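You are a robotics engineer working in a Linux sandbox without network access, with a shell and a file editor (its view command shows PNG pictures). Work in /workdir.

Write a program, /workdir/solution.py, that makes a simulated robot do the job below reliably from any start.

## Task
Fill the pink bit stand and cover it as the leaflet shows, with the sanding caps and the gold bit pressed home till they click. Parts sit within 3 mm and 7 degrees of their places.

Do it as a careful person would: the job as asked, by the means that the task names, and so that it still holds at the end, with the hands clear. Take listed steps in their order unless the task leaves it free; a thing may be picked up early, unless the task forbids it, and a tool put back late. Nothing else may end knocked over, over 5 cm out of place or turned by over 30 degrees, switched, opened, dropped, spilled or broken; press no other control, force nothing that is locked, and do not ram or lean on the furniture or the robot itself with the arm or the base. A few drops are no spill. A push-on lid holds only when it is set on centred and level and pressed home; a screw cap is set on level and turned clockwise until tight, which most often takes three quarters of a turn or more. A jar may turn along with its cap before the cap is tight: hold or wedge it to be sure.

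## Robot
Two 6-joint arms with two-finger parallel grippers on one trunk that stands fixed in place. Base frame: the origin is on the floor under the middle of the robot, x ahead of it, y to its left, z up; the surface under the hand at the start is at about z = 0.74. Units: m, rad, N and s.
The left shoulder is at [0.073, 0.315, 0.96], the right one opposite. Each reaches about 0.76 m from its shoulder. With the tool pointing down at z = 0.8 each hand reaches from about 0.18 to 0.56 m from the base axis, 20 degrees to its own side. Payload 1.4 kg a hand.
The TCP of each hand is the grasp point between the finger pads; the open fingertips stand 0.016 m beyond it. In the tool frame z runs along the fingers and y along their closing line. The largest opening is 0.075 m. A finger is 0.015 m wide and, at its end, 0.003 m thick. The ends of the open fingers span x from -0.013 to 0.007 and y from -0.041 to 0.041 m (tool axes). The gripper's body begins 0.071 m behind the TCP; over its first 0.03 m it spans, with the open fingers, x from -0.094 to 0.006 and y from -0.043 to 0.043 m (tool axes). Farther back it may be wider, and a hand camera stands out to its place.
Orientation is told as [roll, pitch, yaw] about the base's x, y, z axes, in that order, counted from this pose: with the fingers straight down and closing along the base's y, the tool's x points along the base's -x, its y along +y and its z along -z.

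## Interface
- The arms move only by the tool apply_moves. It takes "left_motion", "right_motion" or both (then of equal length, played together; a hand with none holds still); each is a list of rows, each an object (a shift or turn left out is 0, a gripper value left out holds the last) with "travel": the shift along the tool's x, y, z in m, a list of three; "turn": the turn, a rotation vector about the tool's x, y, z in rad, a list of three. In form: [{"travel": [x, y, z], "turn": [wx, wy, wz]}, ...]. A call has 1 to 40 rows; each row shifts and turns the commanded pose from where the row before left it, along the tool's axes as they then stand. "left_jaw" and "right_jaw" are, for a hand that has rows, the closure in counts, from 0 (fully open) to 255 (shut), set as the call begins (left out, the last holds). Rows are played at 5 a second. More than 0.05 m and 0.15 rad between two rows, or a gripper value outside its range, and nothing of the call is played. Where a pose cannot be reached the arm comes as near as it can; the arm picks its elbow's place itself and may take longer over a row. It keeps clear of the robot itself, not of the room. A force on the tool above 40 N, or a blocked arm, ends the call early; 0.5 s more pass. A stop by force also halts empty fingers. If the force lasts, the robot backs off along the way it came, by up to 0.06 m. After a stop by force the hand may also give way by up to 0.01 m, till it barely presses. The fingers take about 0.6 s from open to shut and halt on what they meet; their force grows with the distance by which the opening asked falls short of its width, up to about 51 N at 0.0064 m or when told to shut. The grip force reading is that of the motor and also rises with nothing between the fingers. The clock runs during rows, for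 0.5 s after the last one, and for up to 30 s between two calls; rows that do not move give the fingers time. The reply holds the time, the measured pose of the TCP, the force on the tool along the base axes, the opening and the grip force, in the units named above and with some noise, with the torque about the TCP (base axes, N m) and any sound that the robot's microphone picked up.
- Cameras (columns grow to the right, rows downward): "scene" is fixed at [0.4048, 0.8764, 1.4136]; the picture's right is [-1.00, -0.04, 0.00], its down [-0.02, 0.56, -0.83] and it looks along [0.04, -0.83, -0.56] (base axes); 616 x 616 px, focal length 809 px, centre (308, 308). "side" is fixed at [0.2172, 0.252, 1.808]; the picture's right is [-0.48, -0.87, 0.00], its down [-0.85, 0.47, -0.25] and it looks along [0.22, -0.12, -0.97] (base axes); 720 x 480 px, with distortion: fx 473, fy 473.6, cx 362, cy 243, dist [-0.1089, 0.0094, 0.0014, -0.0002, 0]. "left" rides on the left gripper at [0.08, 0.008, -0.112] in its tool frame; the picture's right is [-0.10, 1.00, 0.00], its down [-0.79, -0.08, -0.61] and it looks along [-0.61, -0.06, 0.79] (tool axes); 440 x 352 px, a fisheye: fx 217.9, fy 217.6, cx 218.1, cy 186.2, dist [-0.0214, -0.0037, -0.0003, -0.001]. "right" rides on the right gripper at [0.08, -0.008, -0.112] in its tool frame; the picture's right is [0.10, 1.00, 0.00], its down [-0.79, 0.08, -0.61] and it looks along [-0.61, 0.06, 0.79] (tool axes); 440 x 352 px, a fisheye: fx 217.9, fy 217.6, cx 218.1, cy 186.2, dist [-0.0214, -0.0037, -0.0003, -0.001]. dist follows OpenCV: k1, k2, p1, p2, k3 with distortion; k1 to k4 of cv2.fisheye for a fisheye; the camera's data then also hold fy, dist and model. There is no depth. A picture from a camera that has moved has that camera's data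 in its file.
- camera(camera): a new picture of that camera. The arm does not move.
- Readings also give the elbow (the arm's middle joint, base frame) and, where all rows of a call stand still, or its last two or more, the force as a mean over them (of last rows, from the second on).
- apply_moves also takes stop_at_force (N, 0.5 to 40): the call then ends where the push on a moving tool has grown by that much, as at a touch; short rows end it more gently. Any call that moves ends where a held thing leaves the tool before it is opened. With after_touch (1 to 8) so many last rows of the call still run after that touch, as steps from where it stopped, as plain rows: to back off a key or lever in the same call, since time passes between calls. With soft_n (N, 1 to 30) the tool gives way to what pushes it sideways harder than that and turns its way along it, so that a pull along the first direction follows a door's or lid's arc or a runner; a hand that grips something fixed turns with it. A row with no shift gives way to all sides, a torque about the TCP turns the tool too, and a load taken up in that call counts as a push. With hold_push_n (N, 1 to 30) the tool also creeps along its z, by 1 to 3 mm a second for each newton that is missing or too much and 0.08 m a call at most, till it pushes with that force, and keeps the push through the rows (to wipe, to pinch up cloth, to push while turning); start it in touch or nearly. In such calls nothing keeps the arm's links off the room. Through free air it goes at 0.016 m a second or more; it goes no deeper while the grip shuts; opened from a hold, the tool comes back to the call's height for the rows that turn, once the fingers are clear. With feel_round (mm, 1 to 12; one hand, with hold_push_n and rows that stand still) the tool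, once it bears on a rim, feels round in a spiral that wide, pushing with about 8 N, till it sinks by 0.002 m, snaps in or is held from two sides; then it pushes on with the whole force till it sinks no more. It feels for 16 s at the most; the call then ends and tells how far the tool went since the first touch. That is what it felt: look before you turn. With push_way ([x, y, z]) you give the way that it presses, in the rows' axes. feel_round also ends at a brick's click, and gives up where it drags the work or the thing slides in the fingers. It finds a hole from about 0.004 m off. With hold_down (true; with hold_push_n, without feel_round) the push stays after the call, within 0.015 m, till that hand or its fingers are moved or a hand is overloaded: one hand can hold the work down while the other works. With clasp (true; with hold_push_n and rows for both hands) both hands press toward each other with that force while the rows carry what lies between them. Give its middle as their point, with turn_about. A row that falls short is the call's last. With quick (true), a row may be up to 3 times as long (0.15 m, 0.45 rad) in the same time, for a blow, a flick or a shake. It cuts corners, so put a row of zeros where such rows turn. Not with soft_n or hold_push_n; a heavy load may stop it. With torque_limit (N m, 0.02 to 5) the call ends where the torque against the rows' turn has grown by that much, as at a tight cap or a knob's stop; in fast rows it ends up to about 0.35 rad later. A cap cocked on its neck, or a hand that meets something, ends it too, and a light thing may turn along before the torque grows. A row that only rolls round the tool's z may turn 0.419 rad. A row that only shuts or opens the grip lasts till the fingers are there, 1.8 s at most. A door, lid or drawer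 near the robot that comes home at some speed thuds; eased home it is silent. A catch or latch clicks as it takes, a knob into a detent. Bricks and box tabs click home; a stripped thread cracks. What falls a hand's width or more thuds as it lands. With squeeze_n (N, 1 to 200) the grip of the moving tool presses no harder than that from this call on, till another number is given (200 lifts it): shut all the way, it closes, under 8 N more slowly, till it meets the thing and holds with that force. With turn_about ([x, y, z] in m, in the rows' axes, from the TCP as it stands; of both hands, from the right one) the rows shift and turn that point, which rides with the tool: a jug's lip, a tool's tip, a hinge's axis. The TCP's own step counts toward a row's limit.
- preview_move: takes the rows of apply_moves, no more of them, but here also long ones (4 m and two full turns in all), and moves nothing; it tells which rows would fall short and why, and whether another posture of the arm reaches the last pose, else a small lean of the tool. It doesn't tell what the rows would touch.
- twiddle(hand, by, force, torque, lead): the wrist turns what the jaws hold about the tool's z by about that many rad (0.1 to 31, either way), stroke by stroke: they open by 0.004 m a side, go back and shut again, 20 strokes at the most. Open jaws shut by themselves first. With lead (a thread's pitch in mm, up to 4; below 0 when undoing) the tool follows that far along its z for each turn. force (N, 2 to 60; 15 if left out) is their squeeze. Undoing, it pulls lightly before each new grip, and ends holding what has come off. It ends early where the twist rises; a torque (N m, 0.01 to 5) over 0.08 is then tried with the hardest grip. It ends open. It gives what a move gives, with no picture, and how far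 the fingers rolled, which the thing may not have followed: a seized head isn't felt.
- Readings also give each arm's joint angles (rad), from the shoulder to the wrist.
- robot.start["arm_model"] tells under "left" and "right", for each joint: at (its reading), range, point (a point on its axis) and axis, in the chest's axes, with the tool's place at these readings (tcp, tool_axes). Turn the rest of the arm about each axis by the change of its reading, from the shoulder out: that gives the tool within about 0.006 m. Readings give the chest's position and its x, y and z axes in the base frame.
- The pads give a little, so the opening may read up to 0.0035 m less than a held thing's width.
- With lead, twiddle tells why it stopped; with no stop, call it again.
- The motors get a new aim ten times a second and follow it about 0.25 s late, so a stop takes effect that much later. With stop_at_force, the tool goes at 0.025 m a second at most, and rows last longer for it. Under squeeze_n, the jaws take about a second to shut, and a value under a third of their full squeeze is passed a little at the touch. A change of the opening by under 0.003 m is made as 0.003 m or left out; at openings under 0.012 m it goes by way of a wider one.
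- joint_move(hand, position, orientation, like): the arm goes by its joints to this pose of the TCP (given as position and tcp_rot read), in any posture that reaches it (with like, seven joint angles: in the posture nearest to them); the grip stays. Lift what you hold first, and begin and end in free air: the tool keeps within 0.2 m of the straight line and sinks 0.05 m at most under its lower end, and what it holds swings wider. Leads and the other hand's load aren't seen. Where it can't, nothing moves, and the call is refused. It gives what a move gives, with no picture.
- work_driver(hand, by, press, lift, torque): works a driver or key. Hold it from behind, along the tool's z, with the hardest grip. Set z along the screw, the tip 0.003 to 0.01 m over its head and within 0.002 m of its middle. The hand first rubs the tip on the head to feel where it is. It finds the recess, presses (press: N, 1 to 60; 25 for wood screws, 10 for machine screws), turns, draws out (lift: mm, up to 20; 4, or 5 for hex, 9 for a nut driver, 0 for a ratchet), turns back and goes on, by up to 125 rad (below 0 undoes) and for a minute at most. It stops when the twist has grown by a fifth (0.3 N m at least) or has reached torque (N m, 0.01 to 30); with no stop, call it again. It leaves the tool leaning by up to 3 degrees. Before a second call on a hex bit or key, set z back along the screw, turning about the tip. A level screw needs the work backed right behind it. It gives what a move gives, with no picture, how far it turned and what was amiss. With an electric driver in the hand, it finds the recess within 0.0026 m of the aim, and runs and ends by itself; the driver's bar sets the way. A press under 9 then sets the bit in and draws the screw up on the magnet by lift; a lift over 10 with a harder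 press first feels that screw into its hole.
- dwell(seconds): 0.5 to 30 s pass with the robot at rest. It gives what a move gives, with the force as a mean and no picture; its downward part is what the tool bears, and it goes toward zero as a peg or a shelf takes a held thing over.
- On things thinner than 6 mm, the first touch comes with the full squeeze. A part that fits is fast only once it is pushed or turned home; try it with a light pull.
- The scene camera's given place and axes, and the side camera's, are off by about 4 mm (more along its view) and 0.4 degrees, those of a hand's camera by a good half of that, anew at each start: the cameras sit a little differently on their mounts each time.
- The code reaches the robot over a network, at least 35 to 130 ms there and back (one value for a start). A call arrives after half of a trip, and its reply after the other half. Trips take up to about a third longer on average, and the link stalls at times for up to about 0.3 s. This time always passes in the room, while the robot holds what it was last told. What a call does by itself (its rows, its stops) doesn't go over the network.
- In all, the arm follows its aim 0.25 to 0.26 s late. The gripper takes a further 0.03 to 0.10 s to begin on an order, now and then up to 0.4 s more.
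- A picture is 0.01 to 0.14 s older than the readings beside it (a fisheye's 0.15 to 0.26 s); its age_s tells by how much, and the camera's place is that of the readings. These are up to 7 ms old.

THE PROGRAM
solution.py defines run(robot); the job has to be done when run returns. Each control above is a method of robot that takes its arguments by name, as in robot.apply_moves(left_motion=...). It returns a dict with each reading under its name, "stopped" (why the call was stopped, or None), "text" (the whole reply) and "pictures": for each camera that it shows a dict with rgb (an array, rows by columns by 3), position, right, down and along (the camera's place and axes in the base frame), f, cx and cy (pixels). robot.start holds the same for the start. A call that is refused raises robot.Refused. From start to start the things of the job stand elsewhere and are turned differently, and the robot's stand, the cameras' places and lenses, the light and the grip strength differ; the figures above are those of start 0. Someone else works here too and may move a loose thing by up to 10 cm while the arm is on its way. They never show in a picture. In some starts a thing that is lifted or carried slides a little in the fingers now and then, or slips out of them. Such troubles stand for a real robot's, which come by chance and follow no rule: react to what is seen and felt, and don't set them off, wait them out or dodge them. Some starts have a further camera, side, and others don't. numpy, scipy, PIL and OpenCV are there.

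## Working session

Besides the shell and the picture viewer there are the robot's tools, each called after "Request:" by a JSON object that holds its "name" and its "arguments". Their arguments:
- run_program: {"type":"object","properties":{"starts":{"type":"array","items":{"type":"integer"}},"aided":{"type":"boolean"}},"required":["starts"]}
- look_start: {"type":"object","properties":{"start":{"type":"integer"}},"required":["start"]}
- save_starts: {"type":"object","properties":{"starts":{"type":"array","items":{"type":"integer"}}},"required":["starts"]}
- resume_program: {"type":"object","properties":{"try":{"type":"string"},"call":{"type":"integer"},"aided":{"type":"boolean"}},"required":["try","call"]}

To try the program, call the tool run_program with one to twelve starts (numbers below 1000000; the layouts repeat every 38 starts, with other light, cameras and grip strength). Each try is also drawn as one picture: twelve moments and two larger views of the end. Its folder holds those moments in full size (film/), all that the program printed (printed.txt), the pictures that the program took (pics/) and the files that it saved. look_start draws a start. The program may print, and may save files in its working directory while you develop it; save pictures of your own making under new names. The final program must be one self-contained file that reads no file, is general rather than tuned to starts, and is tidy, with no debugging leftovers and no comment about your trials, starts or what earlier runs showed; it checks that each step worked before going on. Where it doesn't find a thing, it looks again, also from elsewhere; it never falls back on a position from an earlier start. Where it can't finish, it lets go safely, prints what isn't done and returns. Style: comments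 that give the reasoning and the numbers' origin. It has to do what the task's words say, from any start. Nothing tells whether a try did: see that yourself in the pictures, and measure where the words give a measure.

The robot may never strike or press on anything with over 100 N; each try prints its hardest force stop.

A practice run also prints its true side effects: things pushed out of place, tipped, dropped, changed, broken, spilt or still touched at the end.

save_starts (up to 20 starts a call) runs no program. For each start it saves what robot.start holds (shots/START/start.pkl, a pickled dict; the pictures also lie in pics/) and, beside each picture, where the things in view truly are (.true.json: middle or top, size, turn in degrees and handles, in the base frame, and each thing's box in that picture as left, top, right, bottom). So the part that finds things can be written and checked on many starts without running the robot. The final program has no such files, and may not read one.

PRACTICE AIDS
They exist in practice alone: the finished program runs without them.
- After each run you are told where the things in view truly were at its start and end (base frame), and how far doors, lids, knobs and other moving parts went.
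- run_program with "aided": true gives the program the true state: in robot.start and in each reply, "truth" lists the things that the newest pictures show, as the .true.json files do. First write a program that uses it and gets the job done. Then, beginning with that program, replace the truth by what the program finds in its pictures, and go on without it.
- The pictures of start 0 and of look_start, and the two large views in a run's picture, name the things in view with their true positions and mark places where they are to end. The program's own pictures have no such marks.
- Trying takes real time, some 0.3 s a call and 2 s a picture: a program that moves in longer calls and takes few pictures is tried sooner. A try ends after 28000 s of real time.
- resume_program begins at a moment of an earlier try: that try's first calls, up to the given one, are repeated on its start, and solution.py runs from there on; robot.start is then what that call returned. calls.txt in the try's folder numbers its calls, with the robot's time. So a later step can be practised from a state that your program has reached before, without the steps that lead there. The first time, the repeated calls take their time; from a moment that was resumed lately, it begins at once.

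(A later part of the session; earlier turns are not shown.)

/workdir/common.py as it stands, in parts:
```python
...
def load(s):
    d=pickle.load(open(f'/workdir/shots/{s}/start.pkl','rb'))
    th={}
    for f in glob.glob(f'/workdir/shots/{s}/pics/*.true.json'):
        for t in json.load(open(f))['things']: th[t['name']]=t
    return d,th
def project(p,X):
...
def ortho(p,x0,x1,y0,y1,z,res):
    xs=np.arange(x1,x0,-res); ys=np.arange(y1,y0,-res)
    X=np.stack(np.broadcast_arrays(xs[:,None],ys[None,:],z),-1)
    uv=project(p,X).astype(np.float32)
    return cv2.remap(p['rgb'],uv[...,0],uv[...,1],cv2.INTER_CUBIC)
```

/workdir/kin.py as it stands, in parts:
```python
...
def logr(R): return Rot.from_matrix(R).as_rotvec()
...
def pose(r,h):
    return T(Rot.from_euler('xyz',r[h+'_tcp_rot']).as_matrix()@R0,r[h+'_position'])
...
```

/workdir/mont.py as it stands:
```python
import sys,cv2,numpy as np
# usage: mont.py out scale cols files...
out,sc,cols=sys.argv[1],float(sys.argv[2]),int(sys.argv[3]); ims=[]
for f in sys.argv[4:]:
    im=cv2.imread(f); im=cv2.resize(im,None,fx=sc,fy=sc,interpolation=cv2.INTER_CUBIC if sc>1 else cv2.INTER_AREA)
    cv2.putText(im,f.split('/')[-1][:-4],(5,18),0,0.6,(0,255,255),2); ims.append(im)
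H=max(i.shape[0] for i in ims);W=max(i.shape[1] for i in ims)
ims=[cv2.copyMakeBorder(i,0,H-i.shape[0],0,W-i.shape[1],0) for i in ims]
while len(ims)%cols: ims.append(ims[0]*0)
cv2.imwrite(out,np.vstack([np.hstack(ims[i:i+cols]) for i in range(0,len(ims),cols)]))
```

```bash
cd /workdir; P=runs/006_start0/pics; python3 mont.py view/a.png 1.4 3 $P/154_left.png $P/160_left.png $P/167_left.png $P/155_right.png $P/165_right.png $P/169_scene.png
```

```text
[ WARN:0@0.008] global loadsave.cpp:275 findDecoder imread_('runs/006_start0/pics/154_left.png'): can't open/read file: check file path/integrity
Traceback (most recent call last):
  File "/workdir/mont.py", line 5, in <module>
    im=cv2.imread(f); im=cv2.resize(im,None,fx=sc,fy=sc,interpolation=cv2.INTER_CUBIC if sc>1 else cv2.INTER_AREA)
                         ~~~~~~~~~~^^^^^^^^^^^^^^^^^^^^^^^^^^^^^^^^^^^^^^^^^^^^^^^^^^^^^^^^^^^^^^^^^^^^^^^^^^^^^^^
cv2.error: OpenCV(4.12.0) /io/opencv/modules/imgproc/src/resize.cpp:4208: error: (-215:Assertion failed) !ssize.empty() in function 'resize'
```

View /workdir/view/a.png

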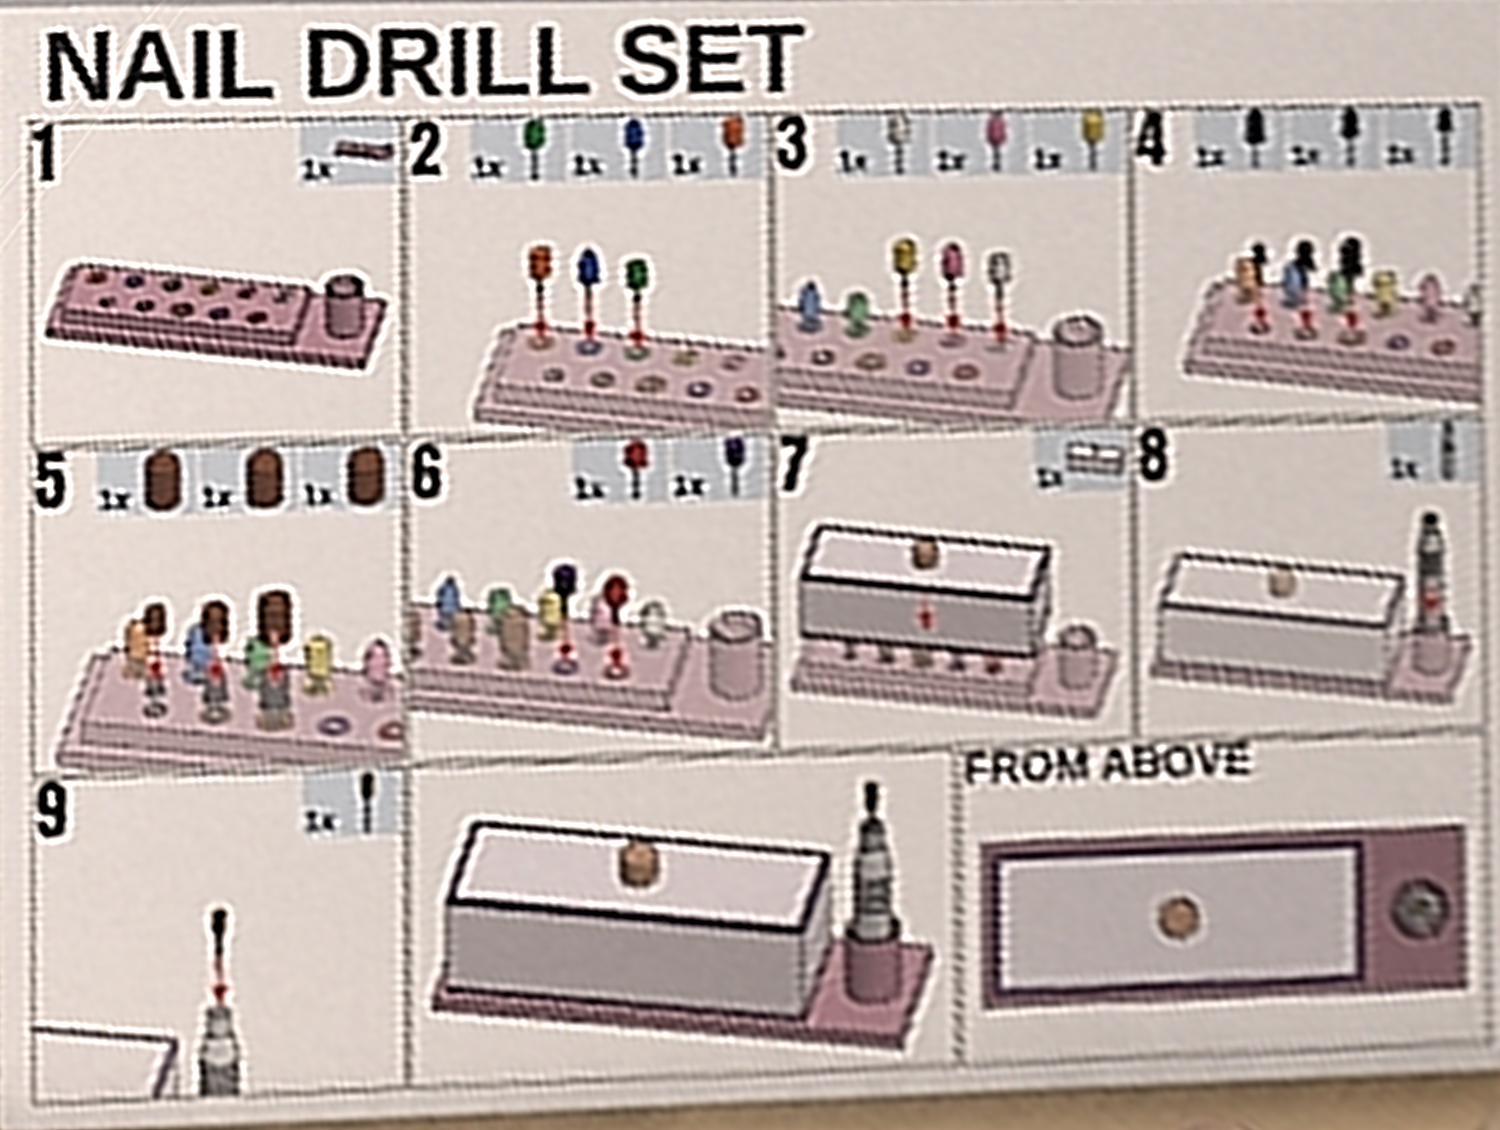

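```bash
cd /workdir; P=runs/006_start0/pics; F=($(ls $P/*.png | tail -11)); python3 mont.py view/g.png 1.4 3 ${F[0]} ${F[4]} ${F[8]} ${F[1]} ${F[7]} ${F[10]}
```

```text
(no output)
```

View /workdir/view/g.png

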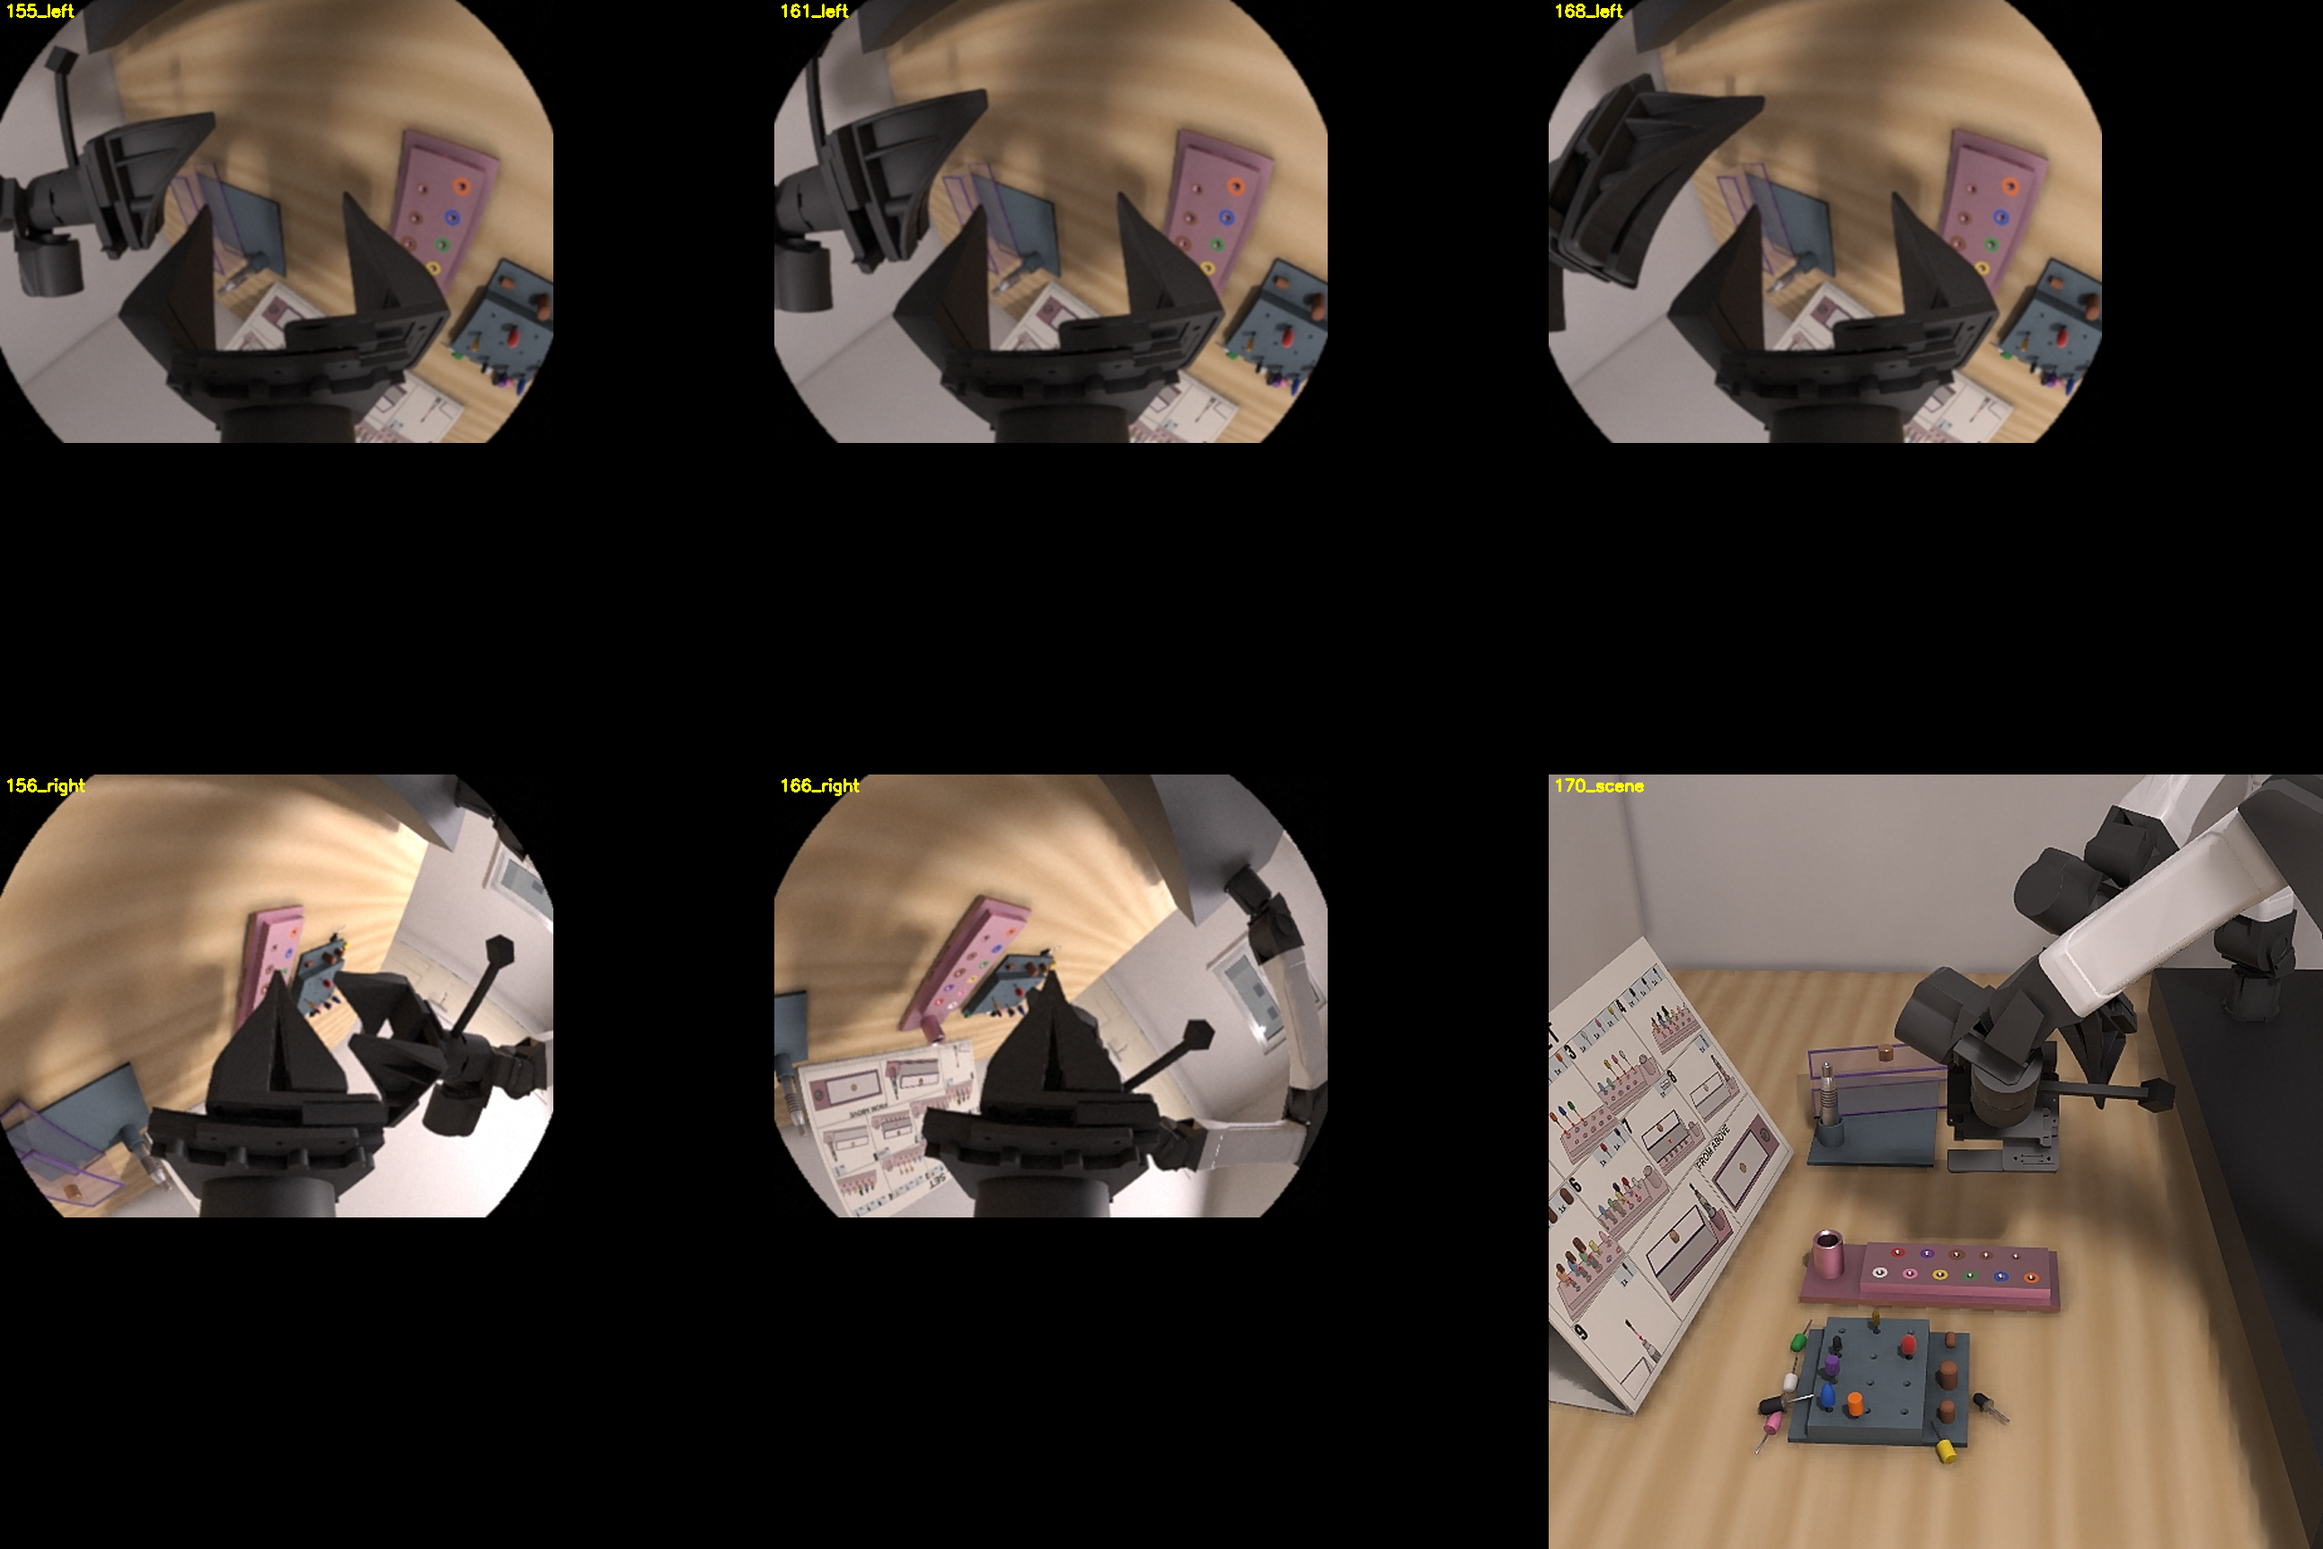

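```bash
cd /workdir; python3 -c "
from common import *
d,th=load(0)
im=ortho(d['pictures']['scene'],0.30,0.60,0.03,0.33,0.762,0.00025)[:,:,::-1].copy()
for i in range(0,1200,40):
    c=(0,255,255) if i%200==0 else (255,255,255)
    cv2.line(im,(i,0),(i,10),c);cv2.line(im,(0,i),(10,i),c)
cv2.imwrite('view/a.png',im)
L=pickle.load(open('runs/006_start0/log.pkl','rb'))
S={}
for e in L:
    if e[0]=='cam' and e[4]:
        tr=e[4]
        if not S: print(type(tr), str(tr)[:300])
        for t in (tr if isinstance(tr,list) else tr.get('things',[])): S[t['name']]=t
for n,t in S.items(): print(t)
" | cut -c1-220
```

```text
<class 'list'> [{'name': 'bit stand', 'centre': [0.443, 0.093, 0.765], 'size': [0.255, 0.084, 0.05], 'yaw': -1.0, 'tilt': 0, 'foot_top_z': [0.74, 0.79]}, {'name': 'orange polisher', 'centre': [0.497, 0.296, 0.767], 'size
{'name': 'bit stand', 'centre': [0.443, 0.093, 0.765], 'size': [0.255, 0.084, 0.05], 'yaw': -1.0, 'tilt': 0, 'foot_top_z': [0.74, 0.79]}
{'name': 'orange polisher', 'centre': [0.497, 0.296, 0.767], 'size': [0.012, 0.012, 0.042], 'yaw': -113.0, 'tilt': 4, 'foot_top_z': [0.745, 0.788]}
{'name': 'blue polisher', 'centre': [0.522, 0.288, 0.769], 'size': [0.012, 0.012, 0.047], 'yaw': -90.0, 'tilt': 0, 'foot_top_z': [0.746, 0.793]}
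{'name': 'green polisher', 'centre': [0.561, 0.182, 0.746], 'size': [0.012, 0.012, 0.042], 'yaw': 166.0, 'tilt': 90, 'foot_top_z': [0.737, 0.754]}
{'name': 'yellow polisher', 'centre': [0.427, 0.305, 0.747], 'size': [0.012, 0.012, 0.042], 'yaw': -155.0, 'tilt': 93, 'foot_top_z': [0.74, 0.755]}
{'name': 'pink polisher', 'centre': [0.573, 0.3, 0.746], 'size': [0.012, 0.012, 0.047], 'yaw': 165.0, 'tilt': 90, 'foot_top_z': [0.737, 0.754]}
{'name': 'white polisher', 'centre': [0.563, 0.233, 0.746], 'size': [0.012, 0.012, 0.042], 'yaw': -2.0, 'tilt': 90, 'foot_top_z': [0.737, 0.754]}
{'name': 'small mandrel', 'centre': [0.522, 0.224, 0.765], 'size': [0.009, 0.009, 0.039], 'yaw': -90.0, 'tilt': 0, 'foot_top_z': [0.746, 0.785]}
{'name': 'medium mandrel', 'centre': [0.383, 0.268, 0.746], 'size': [0.012, 0.012, 0.043], 'yaw': -136.0, 'tilt': 94, 'foot_top_z': [0.737, 0.756]}
{'name': 'large mandrel', 'centre': [0.561, 0.27, 0.75], 'size': [0.015, 0.015, 0.048], 'yaw': 101.0, 'tilt': 100, 'foot_top_z': [0.738, 0.763]}
{'name': 'purple brush bit', 'centre': [0.522, 0.256, 0.767], 'size': [0.012, 0.012, 0.043], 'yaw': -90.0, 'tilt': 0, 'foot_top_z': [0.746, 0.789]}
{'name': 'red felt bit', 'centre': [0.458, 0.224, 0.766], 'size': [0.013, 0.013, 0.041], 'yaw': -90.0, 'tilt': 0, 'foot_top_z': [0.746, 0.787]}
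{'name': 'drill handpiece', 'centre': [0.576, -0.154, 0.799], 'size': [0.02, 0.02, 0.106], 'yaw': -90.0, 'tilt': 0, 'foot_top_z': [0.746, 0.852]}
{'name': 'clear dust cover', 'centre': [0.517, -0.259, 0.783], 'size': [0.194, 0.072, 0.075], 'yaw': -169.0, 'tilt': 0, 'foot_top_z': [0.746, 0.821]}
{'name': 'small sanding cap', 'centre': [0.422, 0.19, 0.751], 'size': [0.01, 0.01, 0.015], 'yaw': 180.0, 'tilt': 90, 'foot_top_z': [0.745, 0.757]}
{'name': 'medium sanding cap', 'centre': [0.422, 0.28, 0.755], 'size': [0.013, 0.013, 0.019], 'yaw': -90.0, 'tilt': 0, 'foot_top_z': [0.746, 0.765]}
```

View /workdir/view/a.png

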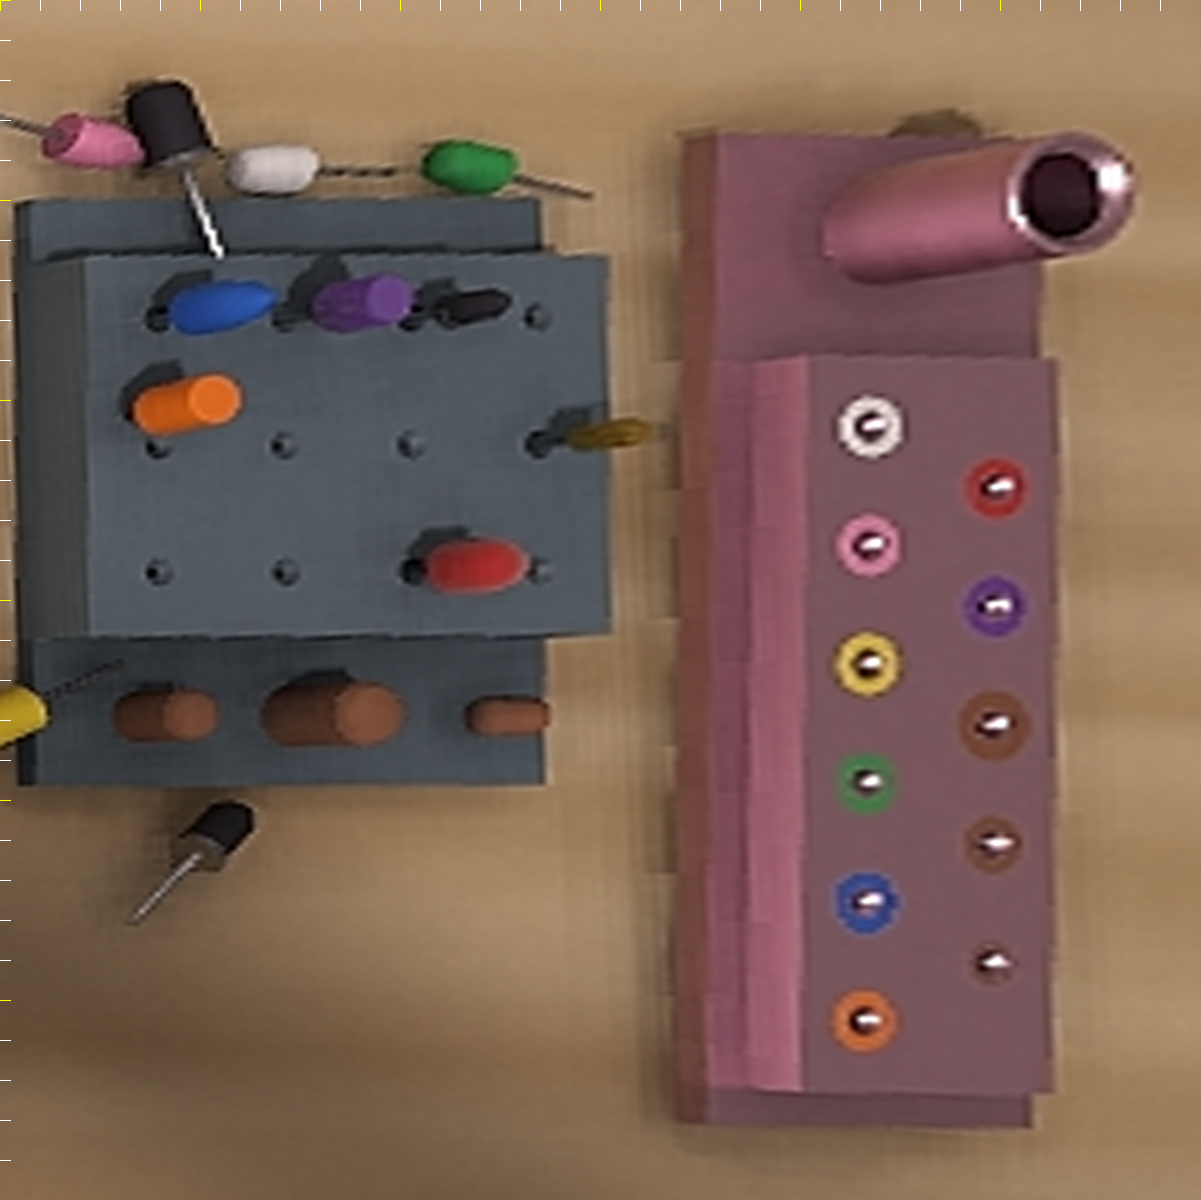

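```bash
cd /workdir; cat > cal1.py <<'E'
from common import *; from kin import *
from scipy.optimize import least_squares
import sys
np.set_printoptions(precision=3,suppress=True,linewidth=170)
RING=np.array([[-0.102+0.03*i,0.016,0.020] for i in range(6)]+[[-0.087+0.03*i,-0.016,0.020] for i in range(5)])
RAD=np.array([.008]*6+[.0055,.007,.0088,.008,.008])
HOLE=np.array([[0.458+0.032*i,0.192+0.032*j,0.760] for i in range(3) for j in range(4)])
TS=T(rod(np.array([0,0,np.radians(-1)])),[0.443,0.093,0.74])
def camT(p): return T(Rot.from_matrix(np.array([p['right'],p['down'],p['along']]).T).as_matrix(),p['position'])
def withT(p,M):
    q=dict(p); q['right'],q['down'],q['along']=M[:3,:3].T; q['position']=M[:3,3]; return q
def tf(M,X): return X@M[:3,:3].T+M[:3,3]
def exp6(v): return T(rod(np.array(v[3:])),v[:3])
def rect(p,M,c,half,res):
    g=np.arange(-half,half+res/2,res)
    X=np.stack(np.broadcast_arrays(c[0]+g[None,:],c[1]+g[:,None],c[2]),-1)
    uv=project(p,tf(M,X)).astype(np.float32)
    return cv2.remap(p['rgb'],uv[...,0],uv[...,1],cv2.INTER_CUBIC).astype(np.float32),g
def circ(im,r):
    n=int(r+4); y,x=np.mgrid[-n:n+1,-n:n+1]; d=np.hypot(x,y)+1e-6
    k=(d-r)*np.exp(-(d-r)**2/2/1.3**2); k-=k.mean()*0; k/=np.abs(k).sum()
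    w=np.exp(-(d-r)**2/2/2.0**2); k-=w*k.sum()/w.sum()
    return np.linalg.norm(cv2.filter2D(np.log(im.clip(0)+15),-1,k.astype(np.float32)),axis=-1)
def peak(R):
    i,j=np.unravel_index(R.argmax(),R.shape)
    if min(i,j)<1 or i>=R.shape[0]-1 or j>=R.shape[1]-1: return None
    f=lambda a,b,c:0.5*(a-c)/(a-2*b+c)
    return j+f(*R[i,j-1:j+2]),i+f(*R[i-1:i+2,j]),R[i,j]
def solve(p,M,X,uv,sig=(0.02,0.1)):
    f=lambda v:np.r_[((project(withT(p,M@exp6(v)),X)-uv)).ravel(),v[:3]/sig[0]*.3,v[3:]/sig[1]*.3]
    r=least_squares(f,np.zeros(6),loss='soft_l1',f_scale=0.4,x_scale=0.01)
    return M@exp6(r.x),np.linalg.norm(r.fun[:-6].reshape(-1,2),axis=1)
def vis(p,X,mask):
    uv=project(p,X); i=np.round(uv).astype(int)
    ok=(i[:,0]>8)&(i[:,0]<432)&(i[:,1]>8)&(i[:,1]<344)
    ok[ok]=mask[i[ok,1],i[ok,0]]; return ok
def feats(p,mask,win):
    out=[]
    W=np.vstack([tf(TS,RING),HOLE]); ok=vis(p,W,mask); maps={}
    for k in np.where(ok)[0]:
        res=0.0005
        im,g=rect(p,np.eye(4),W[k],win+0.012,res)
        R=circ(im,(RAD[k] if k<11 else 0.0026)/res)[24:-24,24:-24]
        maps[k]=(R,g[24:-24])
    return W,maps
def locate(p,mask):
    M0=camT(p); W,maps=feats(p,mask,0.028)
    if len(maps)<4: return None
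    ks=list(maps); best=(-1,)
    g=maps[ks[0]][1]; N={k:cv2.dilate(np.minimum(maps[k][0],0.12),np.ones((5,5))) for k in ks}
    c=W[ks].mean(0)
    for a in np.radians(np.arange(-7,7.1,1)):
      for sc in (0.94,0.97,1,1.03,1.06):
        S=0
        for k in ks:
            d=(sc*rod(np.array([0,0,a]))-np.eye(3))@(W[k]-c)/0.0005
            S=S+cv2.warpAffine(N[k],np.float32([[1,0,-d[0]],[0,1,-d[1]]]),N[k].shape)
        if S.max()>best[0]: best=(S.max(),a,sc,np.unravel_index(S.argmax(),S.shape))
    _,a,sc,(i,j)=best
    Y=(W[ks]-c)@(sc*rod(np.array([0,0,a]))).T+c+[g[j],g[i],0]
    M,_=solve(p,M0,W[ks],project(p,Y))
    for win in (0.006,0.003,0.002):
        q=withT(p,M); W,maps=feats(q,mask,win); K=[];uv=[]
        for k,(R,g) in maps.items():
            pk=peak(R)
            if pk and pk[2]>0.03: K.append(k); uv.append(project(q,W[k]+[g[0]+pk[0]*.0005,g[0]+pk[1]*.0005,0]))
        if len(K)<5: return None
        M,e=solve(p,M0,W[K],np.array(uv))
    return M,np.array(K),np.array(uv),e
if __name__=='__main__':
  for s in (0,38,76):
    L=pickle.load(open(f'runs/006_start{s}/log.pkl','rb')); out=[]
    masks={}
    for h in('left','right'):
        mx=np.median([e[2]['rgb'].max(-1) for e in L if e[0]=='cam' and e[1]==h],0)
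        masks[h]=cv2.erode((mx>70).astype(np.uint8),np.ones((13,13)))>0
    qp={}
    for n,e in enumerate(L[:-18]):
        if e[0]=='move': qp[e[1]]=qp.get(e[1],[])+[e[3]]
        if e[0]=='cam' and e[1]!='scene':
            p=e[2]; r=locate(p,masks[e[1]])
            if r is None: continue
            M,K,uv,er=r; M0=camT(p)
            if s==0 and n%4==0: print(e[1],len(K),np.median(er).round(2),(M[:3,3]-M0[:3,3])*1e3,np.degrees(logr(M[:3,:3]@M0[:3,:3].T)))
            out.append(dict(h=e[1],p={k:v for k,v in p.items() if k!='rgb'},r={k:v for k,v in e[3].items() if k not in('pictures','truth')},K=K,uv=uv,er=er,M=M,qc=qp[e[1]][-2:],n=n))
    pickle.dump(out,open(f'cal_{s}.pkl','wb')); print(s,len(out))
E
time python3 cal1.py
```

```text
left 21 0.48 [ 7.451 -6.353  3.639] [ 2.73   2.296 -1.819]
left 17 0.58 [-3.879 -0.697 -6.339] [ 3.151  0.031 -0.026]
left 21 0.46 [-1.809 -5.222  5.645] [ 3.016  1.784 -0.483]
left 20 0.29 [ -4.172 -10.337  -0.888] [2.944 1.161 0.199]
left 18 0.58 [3.273 0.332 4.023] [ 3.615  1.322 -1.169]
left 16 0.65 [-1.249 -1.833  1.286] [ 2.446  1.597 -1.395]
left 15 0.18 [ 5.498 -6.046  7.016] [ 2.834  1.184 -1.503]
left 19 0.43 [-0.484 -5.139  9.609] [ 2.669  1.47  -0.954]
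left 13 0.2 [-5.438 -5.45  -1.571] [2.546 0.821 0.623]
left 21 0.47 [ 1.071 -0.339  4.356] [ 3.137  0.941 -0.849]
left 16 0.76 [-4.451 -0.601 -4.172] [ 2.559  0.56  -1.281]
left 17 0.31 [-1.248 -5.533  6.356] [ 2.809  1.11  -1.153]
left 10 0.32 [ -4.686 -10.68   -5.67 ] [ 3.463  0.072 -1.432]
left 14 0.42 [ 1.511 -5.973  9.869] [ 3.106  1.756 -1.057]
left 15 0.82 [-3.973 -1.154 -3.088] [ 2.286  0.422 -0.664]
left 17 0.49 [ 2.876 -1.922  6.57 ] [ 3.887  0.922 -0.92 ]
left 17 0.46 [-3.243 -2.207 -2.272] [ 3.839 -0.811 -0.917]
0 59
38 59
76 58
real	1m1.742s
user	1m1.656s
sys	0m0.156s
```

```bash
cd /workdir; cat > cal2.py <<'E'
from cal1 import *
from scipy.sparse import lil_matrix
O=sum([[dict(o,s=s) for o in pickle.load(open(f'cal_{s}.pkl','rb'))] for s in (0,38,76)],[])
O=[o for o in O if len(o['K'])>=9 and np.median(o['er'])<1.2]
def geo(g):
    R=RING.copy(); R[:,0]*=1+g[4]; R[:,1]*=1+g[5]; R[6:,0]+=g[6]
    return np.vstack([tf(T(rod(np.array([0,0,np.radians(-1)+g[3]])),np.array([0.443,0.093,0.74])+g[:3]),R),HOLE])
def f(x):
    W=geo(x[:7])
    return np.concatenate([(project(withT(o['p'],o['M']@exp6(x[7+6*i:13+6*i])),W[o['K']])-o['uv']).ravel() for i,o in enumerate(O)])
m=sum(2*len(o['K']) for o in O); S=lil_matrix((m,7+6*len(O))); r=0
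for i,o in enumerate(O):
    n=2*len(o['K']); S[r:r+n,:7]=1; S[r:r+n,7+6*i:13+6*i]=1; r+=n
res=least_squares(f,np.zeros(7+6*len(O)),jac_sparsity=S,loss='cauchy',f_scale=0.3,x_scale='jac',max_nfev=60)
print(res.x[:7]*1e3)
e=np.linalg.norm(res.fun.reshape(-1,2),axis=1); K=np.concatenate([o['K'] for o in O])
print([round(np.median(e[K==k]),2) for k in range(23)])
r=0
for i,o in enumerate(O):
    o['M']=o['M']@exp6(res.x[7+6*i:13+6*i]); o['er']=e[r:r+len(o['K'])]; r+=len(o['K'])
pickle.dump((O,geo(res.x[:7])),open('cal_all.pkl','wb'))
E
time python3 cal2.py
cat > cal3.py <<'E'
from cal1 import *
O,W=pickle.load(open('cal_all.pkl','rb'))
d,_=load(0); KIN={h:Kin(d,h) for h in('left','right')}
TC={h:np.linalg.inv(pose(d,h))@camT(d['pictures'][h]) for h in KIN}
for o in O:
    k=KIN[o['h']]; q=np.array(o['r'][o['h']+'_joint angles'])[J]
    o['q']=k.ik(camT(o['p'])@np.linalg.inv(TC[o['h']]),q)[0]
    o['qd']=np.sign(o['qc'][-1]-o['qc'][0])
    M,Jm,P,A=k.fk(o['q'],True)
    # gravity moments per joint: masses at elbow, wrist, hand
    pts=[(P[1]+P[2])/2,(P[2]+P[3])/2,P[4],tf(M,np.array([-0.044,0,-0.11]))]; ms=[1.2,1.0,0.9,0.7]; first=[1,2,3,5]
    o['tau']=np.array([sum(m*9.81*A[j]@np.cross(x-P[j],[0,0,-1]) for x,m,f in zip(pts,ms,first) if f>=j) for j in range(6)])
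    o['good']=o['er']<0.7
def model(o,x,terms):
    q=o['q'].copy(); i=6; B=np.eye(4)
    for t in terms:
        v=x[i:i+6]; i+=6
        if t=='off': q=q+v
        if t=='tau': q=q+v*o['tau']
        if t=='dir': q=q+v*o['qd']
        if t=='sgn': q=q+v*np.tanh(o['tau']/0.05)
        if t=='gain': q=q+v*(o['q']-[0,0.7,1.2,0.9,1.57,0])
        if t=='sin': q=q+v*np.sin(o['q'])
        if t=='cos': q=q+v*np.cos(o['q'])
        if t=='base': c=T(np.eye(3),KIN[o['h']].pt[0]); B=c@exp6(v)@np.linalg.inv(c)
    return B@KIN[o['h']].fk(q)@TC[o['h']]@exp6(x[:6])
def fit(Q,terms,show=False):
    def f(x): return np.r_[np.concatenate([(project(withT(o['p'],model(o,x,terms)),W[o['K'][o['good']]])-o['uv'][o['good']]).ravel() for o in Q]),x[:6]/0.003*.5,x[6:]/0.03*.5]
    n=6+6*len(terms)
    r=least_squares(f,np.zeros(n),x_scale=0.01,max_nfev=15); e=r.fun[:-n]
    print(Q[0]['s'],Q[0]['h'],terms,'rms px',np.sqrt((e**2).mean()).round(2))
    if show:
        for t,v in zip(['cam']+terms,r.x.reshape(-1,6)): print('    ',t,(v*1e3).round(1))
    return r.x
if __name__=='__main__':
  for s in(0,38):
    for h in KIN:
        Q=[o for o in O if o['s']==s and o['h']==h]
        for terms in(['off'],['off','base'],['off','tau'],['off','dir'],['off','sgn'],['off','gain']): fit(Q,terms)
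        fit(Q,['off','base','tau','dir','sgn','gain'],True)
E
time python3 cal3.py
```

```text
[ 0.907 -0.142  0.157 -6.048 -0.178 -7.335 -0.186]
[np.float64(0.21), np.float64(0.18), np.float64(0.24), np.float64(0.2), np.float64(0.16), np.float64(0.23), np.float64(0.56), np.float64(0.21), np.float64(0.17), np.float64(0.18), np.float64(0.25), np.float64(0.82), np.float64(0.61), np.float64(0.39), np.float64(0.45), np.float64(0.68), np.float64(0.47), np.float64(0.29), np.float64(0.38), np.float64(0.56), np.float64(0.81), np.float64(0.72), np.float64(1.11)]
0 left ['off'] rms px 1.29
0 left ['off', 'base'] rms px 0.59
0 left ['off', 'tau'] rms px 1.12
0 left ['off', 'dir'] rms px 1.17
0 left ['off', 'sgn'] rms px 1.29
0 left ['off', 'gain'] rms px 0.92
0 left ['off', 'base', 'tau', 'dir', 'sgn', 'gain'] rms px 0.46
     cam [-0.7 -0.8 -2.3 -8.5  0.6  0.6]
     off [ 8.7 11.7 10.7 -2.6 21.6 -8.9]
     base [  7.6   2.3   4.8   7.4 -15.6  -8.7]
     tau [  -0.     0.5   -2.8   26.1 -105.6   -0.6]
     dir [-1.4 -0.2  0.2 -0.  -0.7 -0.8]
     sgn [ -0.   11.7  10.7   1.4   3.4 -11.2]
     gain [  1.5  -6.4   1.8  17.1 -39.7  -1.1]
0 right ['off'] rms px 2.0
0 right ['off', 'base'] rms px 1.7
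0 right ['off', 'tau'] rms px 1.9
0 right ['off', 'dir'] rms px 1.91
0 right ['off', 'sgn'] rms px 2.0
0 right ['off', 'gain'] rms px 1.9
0 right ['off', 'base', 'tau', 'dir', 'sgn', 'gain'] rms px 1.35
     cam [-2.8  5.7 -5.7  3.2  4.2  3.3]
     off [ -8.1 -48.7 -25.1  50.7  -9.7 -32.9]
     base [-24.4   3.4   4.3  -6.5 -45.2  -8.1]
     tau [  0.   20.3 -18.4 -82.2  46.6   0.2]
     dir [-2.9 -0.7 -2.2 -2.8 -3.4 -4.1]
     sgn [  0.  -48.7 -25.1  50.7  -2.3   4. ]
     gain [  17.  -133.7    0.7 -102.7   27.7    6.9]
38 left ['off'] rms px 2.96
38 left ['off', 'base'] rms px 2.8
38 left ['off', 'tau'] rms px 2.64
38 left ['off', 'dir'] rms px 2.86
38 left ['off', 'sgn'] rms px 2.95
38 left ['off', 'gain'] rms px 2.47
38 left ['off', 'base', 'tau', 'dir', 'sgn', 'gain'] rms px 2.11
     cam [ 1.7 -8.2 11.3  0.8  5.8  4.2]
     off [  3.1 -82.   64.  -65.5  13.8   1.4]
     base [29.3 -6.1 36.7 19.4 30.3 -3. ]
     tau [-0.   7.7 10.7 38.7 -8.4  2.9]
     dir [ 0.7  2.4  1.6 -0.2  2.1  5.8]
     sgn [  0.  -82.   64.  -44.6   0.1  57.7]
     gain [ 22.  -46.7 -18.3  40.9 -59.5  -8. ]
38 right ['off'] rms px 2.23
38 right ['off', 'base'] rms px 1.96
38 right ['off', 'tau'] rms px 2.04
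38 right ['off', 'dir'] rms px 2.01
38 right ['off', 'sgn'] rms px 2.22
38 right ['off', 'gain'] rms px 2.07
38 right ['off', 'base', 'tau', 'dir', 'sgn', 'gain'] rms px 1.32
     cam [ 1.4  2.2 -4.4  9.  -9.9 -8.3]
     off [  -5.2   35.3 -122.9   33.3  -25.4  -34.3]
     base [-24.7   0.2  17.6 -14.1 -42.6  -5.2]
     tau [  -0.     2.4   30.1 -142.7   61.8   -0.1]
     dir [-2.6  1.6 -6.8 -7.5 -1.7 -2. ]
     sgn [   0.    35.3 -122.9   33.3    0.4   -1.4]
     gain [  11.6  -36.5   -4.5 -129.    21.9    5.1]
real	0m7.388s
user	0m7.353s
sys	0m0.120s

real	0m21.858s
user	0m32.466s
sys	0m0.071s
```

```bash
cd /workdir; cat > cal4.py <<'E'
from cal3 import *
def fit2(Q,terms,show=False):
    def per(x): return [(project(withT(o['p'],model(o,x,terms)),W[o['K'][o['good']]])-o['uv'][o['good']]).ravel() for o in Q]
    def f(x): return np.r_[np.concatenate(per(x)),x[:6]/0.003*.3,x[6:]/0.03*.3]
    n=6+6*len(terms)
    r=least_squares(f,np.zeros(n),x_scale=0.01,max_nfev=8,loss='soft_l1')
    r=least_squares(f,r.x,x_scale=0.01,max_nfev=20,loss='cauchy',f_scale=0.7)
    pe=np.array([np.sqrt((e**2).mean()) for e in per(r.x)])
    print(Q[0]['s'],Q[0]['h'],terms,'median rms px',np.median(pe).round(2),np.sort(pe)[-6:].round(1))
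    if show:
        for t,v in zip(['cam']+terms,r.x.reshape(-1,6)): print('    ',t,(v*1e3).round(1))
    return r.x
for s in(0,38,76):
    for h in KIN:
        Q=[o for o in O if o['s']==s and o['h']==h and o['good'].sum()>=8]
        for terms in(['off','base'],['off','base','tau'],['off','base','gain'],['off','base','sin','cos']): fit2(Q,terms)
        fit2(Q,['off','base','tau','dir','sgn'],True)
E
time python3 cal4.py
```

```text
0 left ['off', 'base'] median rms px 0.55 [0.8 0.8 0.8 0.9 1.  1. ]
0 left ['off', 'base', 'tau'] median rms px 0.52 [0.7 0.8 0.8 0.9 0.9 0.9]
0 left ['off', 'base', 'gain'] median rms px 0.49 [0.8 0.9 0.9 0.9 0.9 1. ]
0 left ['off', 'base', 'sin', 'cos'] median rms px 0.48 [0.7 0.8 0.8 0.9 0.9 1. ]
0 left ['off', 'base', 'tau', 'dir', 'sgn'] median rms px 0.39 [0.6 0.7 0.7 0.9 0.9 0.9]
     cam [-0.5  0.  -3.4 -8.5 -0.3 -0. ]
     off [ 8.8 14.9 -4.6  6.6 21.9 -9.6]
     base [  6.7   2.6  -1.    7.7 -13.8  -8.8]
     tau [-0.  -0.5 -0.   6.9  1.5 -0.7]
     dir [-1.5 -0.5 -0.2 -0.1 -0.6 -1.1]
     sgn [ -0.   14.9  -4.6  20.9   2.2 -13.5]
0 right ['off', 'base'] median rms px 2.11 [2.3 2.5 2.6 3.2 3.3 6.3]
0 right ['off', 'base', 'tau'] median rms px 2.13 [2.2 2.6 2.7 3.2 3.2 6.3]
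0 right ['off', 'base', 'gain'] median rms px 2.13 [2.3 2.7 2.8 3.2 3.2 6.2]
0 right ['off', 'base', 'sin', 'cos'] median rms px 1.94 [2.  2.6 2.6 2.9 3.3 5.9]
0 right ['off', 'base', 'tau', 'dir', 'sgn'] median rms px 2.13 [2.4 2.4 2.6 3.1 3.3 6.5]
     cam [ -1.7   2.2  -4.8 -14.    3.2   2.1]
     off [-11.3  38.7 -10.3 -36.  -21.8 -40.1]
     base [-25.4   6.9  -4.9  29.3 -56.2 -11.1]
     tau [ -0.   -0.5   1.8   2.3 109.9  -0. ]
     dir [-0.3 -0.6 -0.5  0.2 -1.5 -2.6]
     sgn [  0.   38.7 -10.3 -36.   -6.1  -0.7]
38 left ['off', 'base'] median rms px 0.52 [ 0.8  0.8  0.9  0.9 11.4 14.2]
38 left ['off', 'base', 'tau'] median rms px 0.54 [ 0.7  0.8  0.9  0.9 11.3 14.2]
38 left ['off', 'base', 'gain'] median rms px 0.53 [ 0.8  0.8  0.8  0.9 11.5 14.3]
38 left ['off', 'base', 'sin', 'cos'] median rms px 0.46 [ 0.7  0.7  0.8  0.9 11.2 13.6]
38 left ['off', 'base', 'tau', 'dir', 'sgn'] median rms px 0.42 [ 0.7  0.7  0.7  0.7 11.5 14.5]
     cam [ 2.7 -0.2 -2.3 -0.5 -1.1 -1.2]
     off [ 7.   2.2  2.2  9.7 20.2 -1. ]
     base [ 8.8 -0.2 -3.7 11.9 -5.8 -7. ]
     tau [ 0.   0.3 -2.1 10.2 13.   1. ]
     dir [-1.3 -0.3 -0.3 -0.5 -0.2 -0.7]
     sgn [ 0.   2.2  2.2 24.2  1.1 21.3]
38 right ['off', 'base'] median rms px 0.68 [2.1 2.2 2.5 3.4 4.2 8.6]
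38 right ['off', 'base', 'tau'] median rms px 0.58 [2.2 2.3 2.6 3.6 3.9 8. ]
38 right ['off', 'base', 'gain'] median rms px 0.54 [2.3 2.4 2.5 3.5 3.9 8.4]
38 right ['off', 'base', 'sin', 'cos'] median rms px 0.5 [2.2 2.2 2.8 3.7 3.8 7.6]
38 right ['off', 'base', 'tau', 'dir', 'sgn'] median rms px 0.42 [2.1 2.3 2.3 3.4 3.4 8.1]
     cam [-0.9 -0.3 -2.6  0.1  5.7  2.8]
     off [ -9.6  10.4  -0.2 -48.1 -24.1 -43.5]
     base [-27.9   4.9   0.2   1.2 -37.3  -9.6]
     tau [ 0.   0.5  3.2  4.3 78.7 -0.2]
     dir [-1.5 -0.2 -1.  -0.9 -0.8 -2.2]
     sgn [  0.   10.4  -0.2 -48.1  -3.4  -3.5]
76 left ['off', 'base'] median rms px 0.53 [ 0.8  0.9  0.9  1.3 11.2 14. ]
76 left ['off', 'base', 'tau'] median rms px 0.47 [ 0.8  0.8  0.9  1.3 11.2 14.1]
76 left ['off', 'base', 'gain'] median rms px 0.51 [ 0.8  0.8  0.8  1.3 11.3 14. ]
76 left ['off', 'base', 'sin', 'cos'] median rms px 0.42 [ 0.8  0.8  0.9  1.2 11.3 13.6]
76 left ['off', 'base', 'tau', 'dir', 'sgn'] median rms px 0.47 [ 0.7  0.7  0.8  1.  11.5 14.5]
     cam [ 0.   1.  -2.   1.3 -3.2 -2.1]
     off [ 7.9 10.6  0.5 11.  21.  -8.1]
     base [  7.    2.8  -4.8   8.  -13.7  -7.9]
     tau [-0.  -0.1 -2.2  8.4  7.7  0.8]
     dir [-1.1 -0.7 -0.3 -0.2 -0.9 -1. ]
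     sgn [-0.  10.6  0.5 21.2  0.1 16.5]
76 right ['off', 'base'] median rms px 0.53 [ 1.8  1.9  2.4  2.6 11.4 11.9]
76 right ['off', 'base', 'tau'] median rms px 0.52 [ 1.7  1.8  2.3  2.4 11.  11.8]
76 right ['off', 'base', 'gain'] median rms px 0.55 [ 1.8  1.9  2.4  2.6 10.9 11.8]
76 right ['off', 'base', 'sin', 'cos'] median rms px 0.4 [ 1.6  2.   2.3  2.6 10.7 11.8]
76 right ['off', 'base', 'tau', 'dir', 'sgn'] median rms px 0.44 [ 1.2  1.8  2.3  2.8 11.6 11.7]
     cam [ 0.3  2.5 -3.7 -3.2  2.7  1.4]
     off [-15.   35.5  -5.3 -34.7 -22.8 -50.3]
     base [-27.9  10.   -6.9  33.2 -64.3 -14.7]
     tau [ 0.   0.4  0.5  1.2 39.   0.1]
     dir [ 1.  -2.4 -0.8  0.8 -2.8 -2. ]
     sgn [  0.   35.5  -5.3 -34.7   2.7   2.7]
real	1m0.897s
user	1m32.770s
sys	0m0.117s
```

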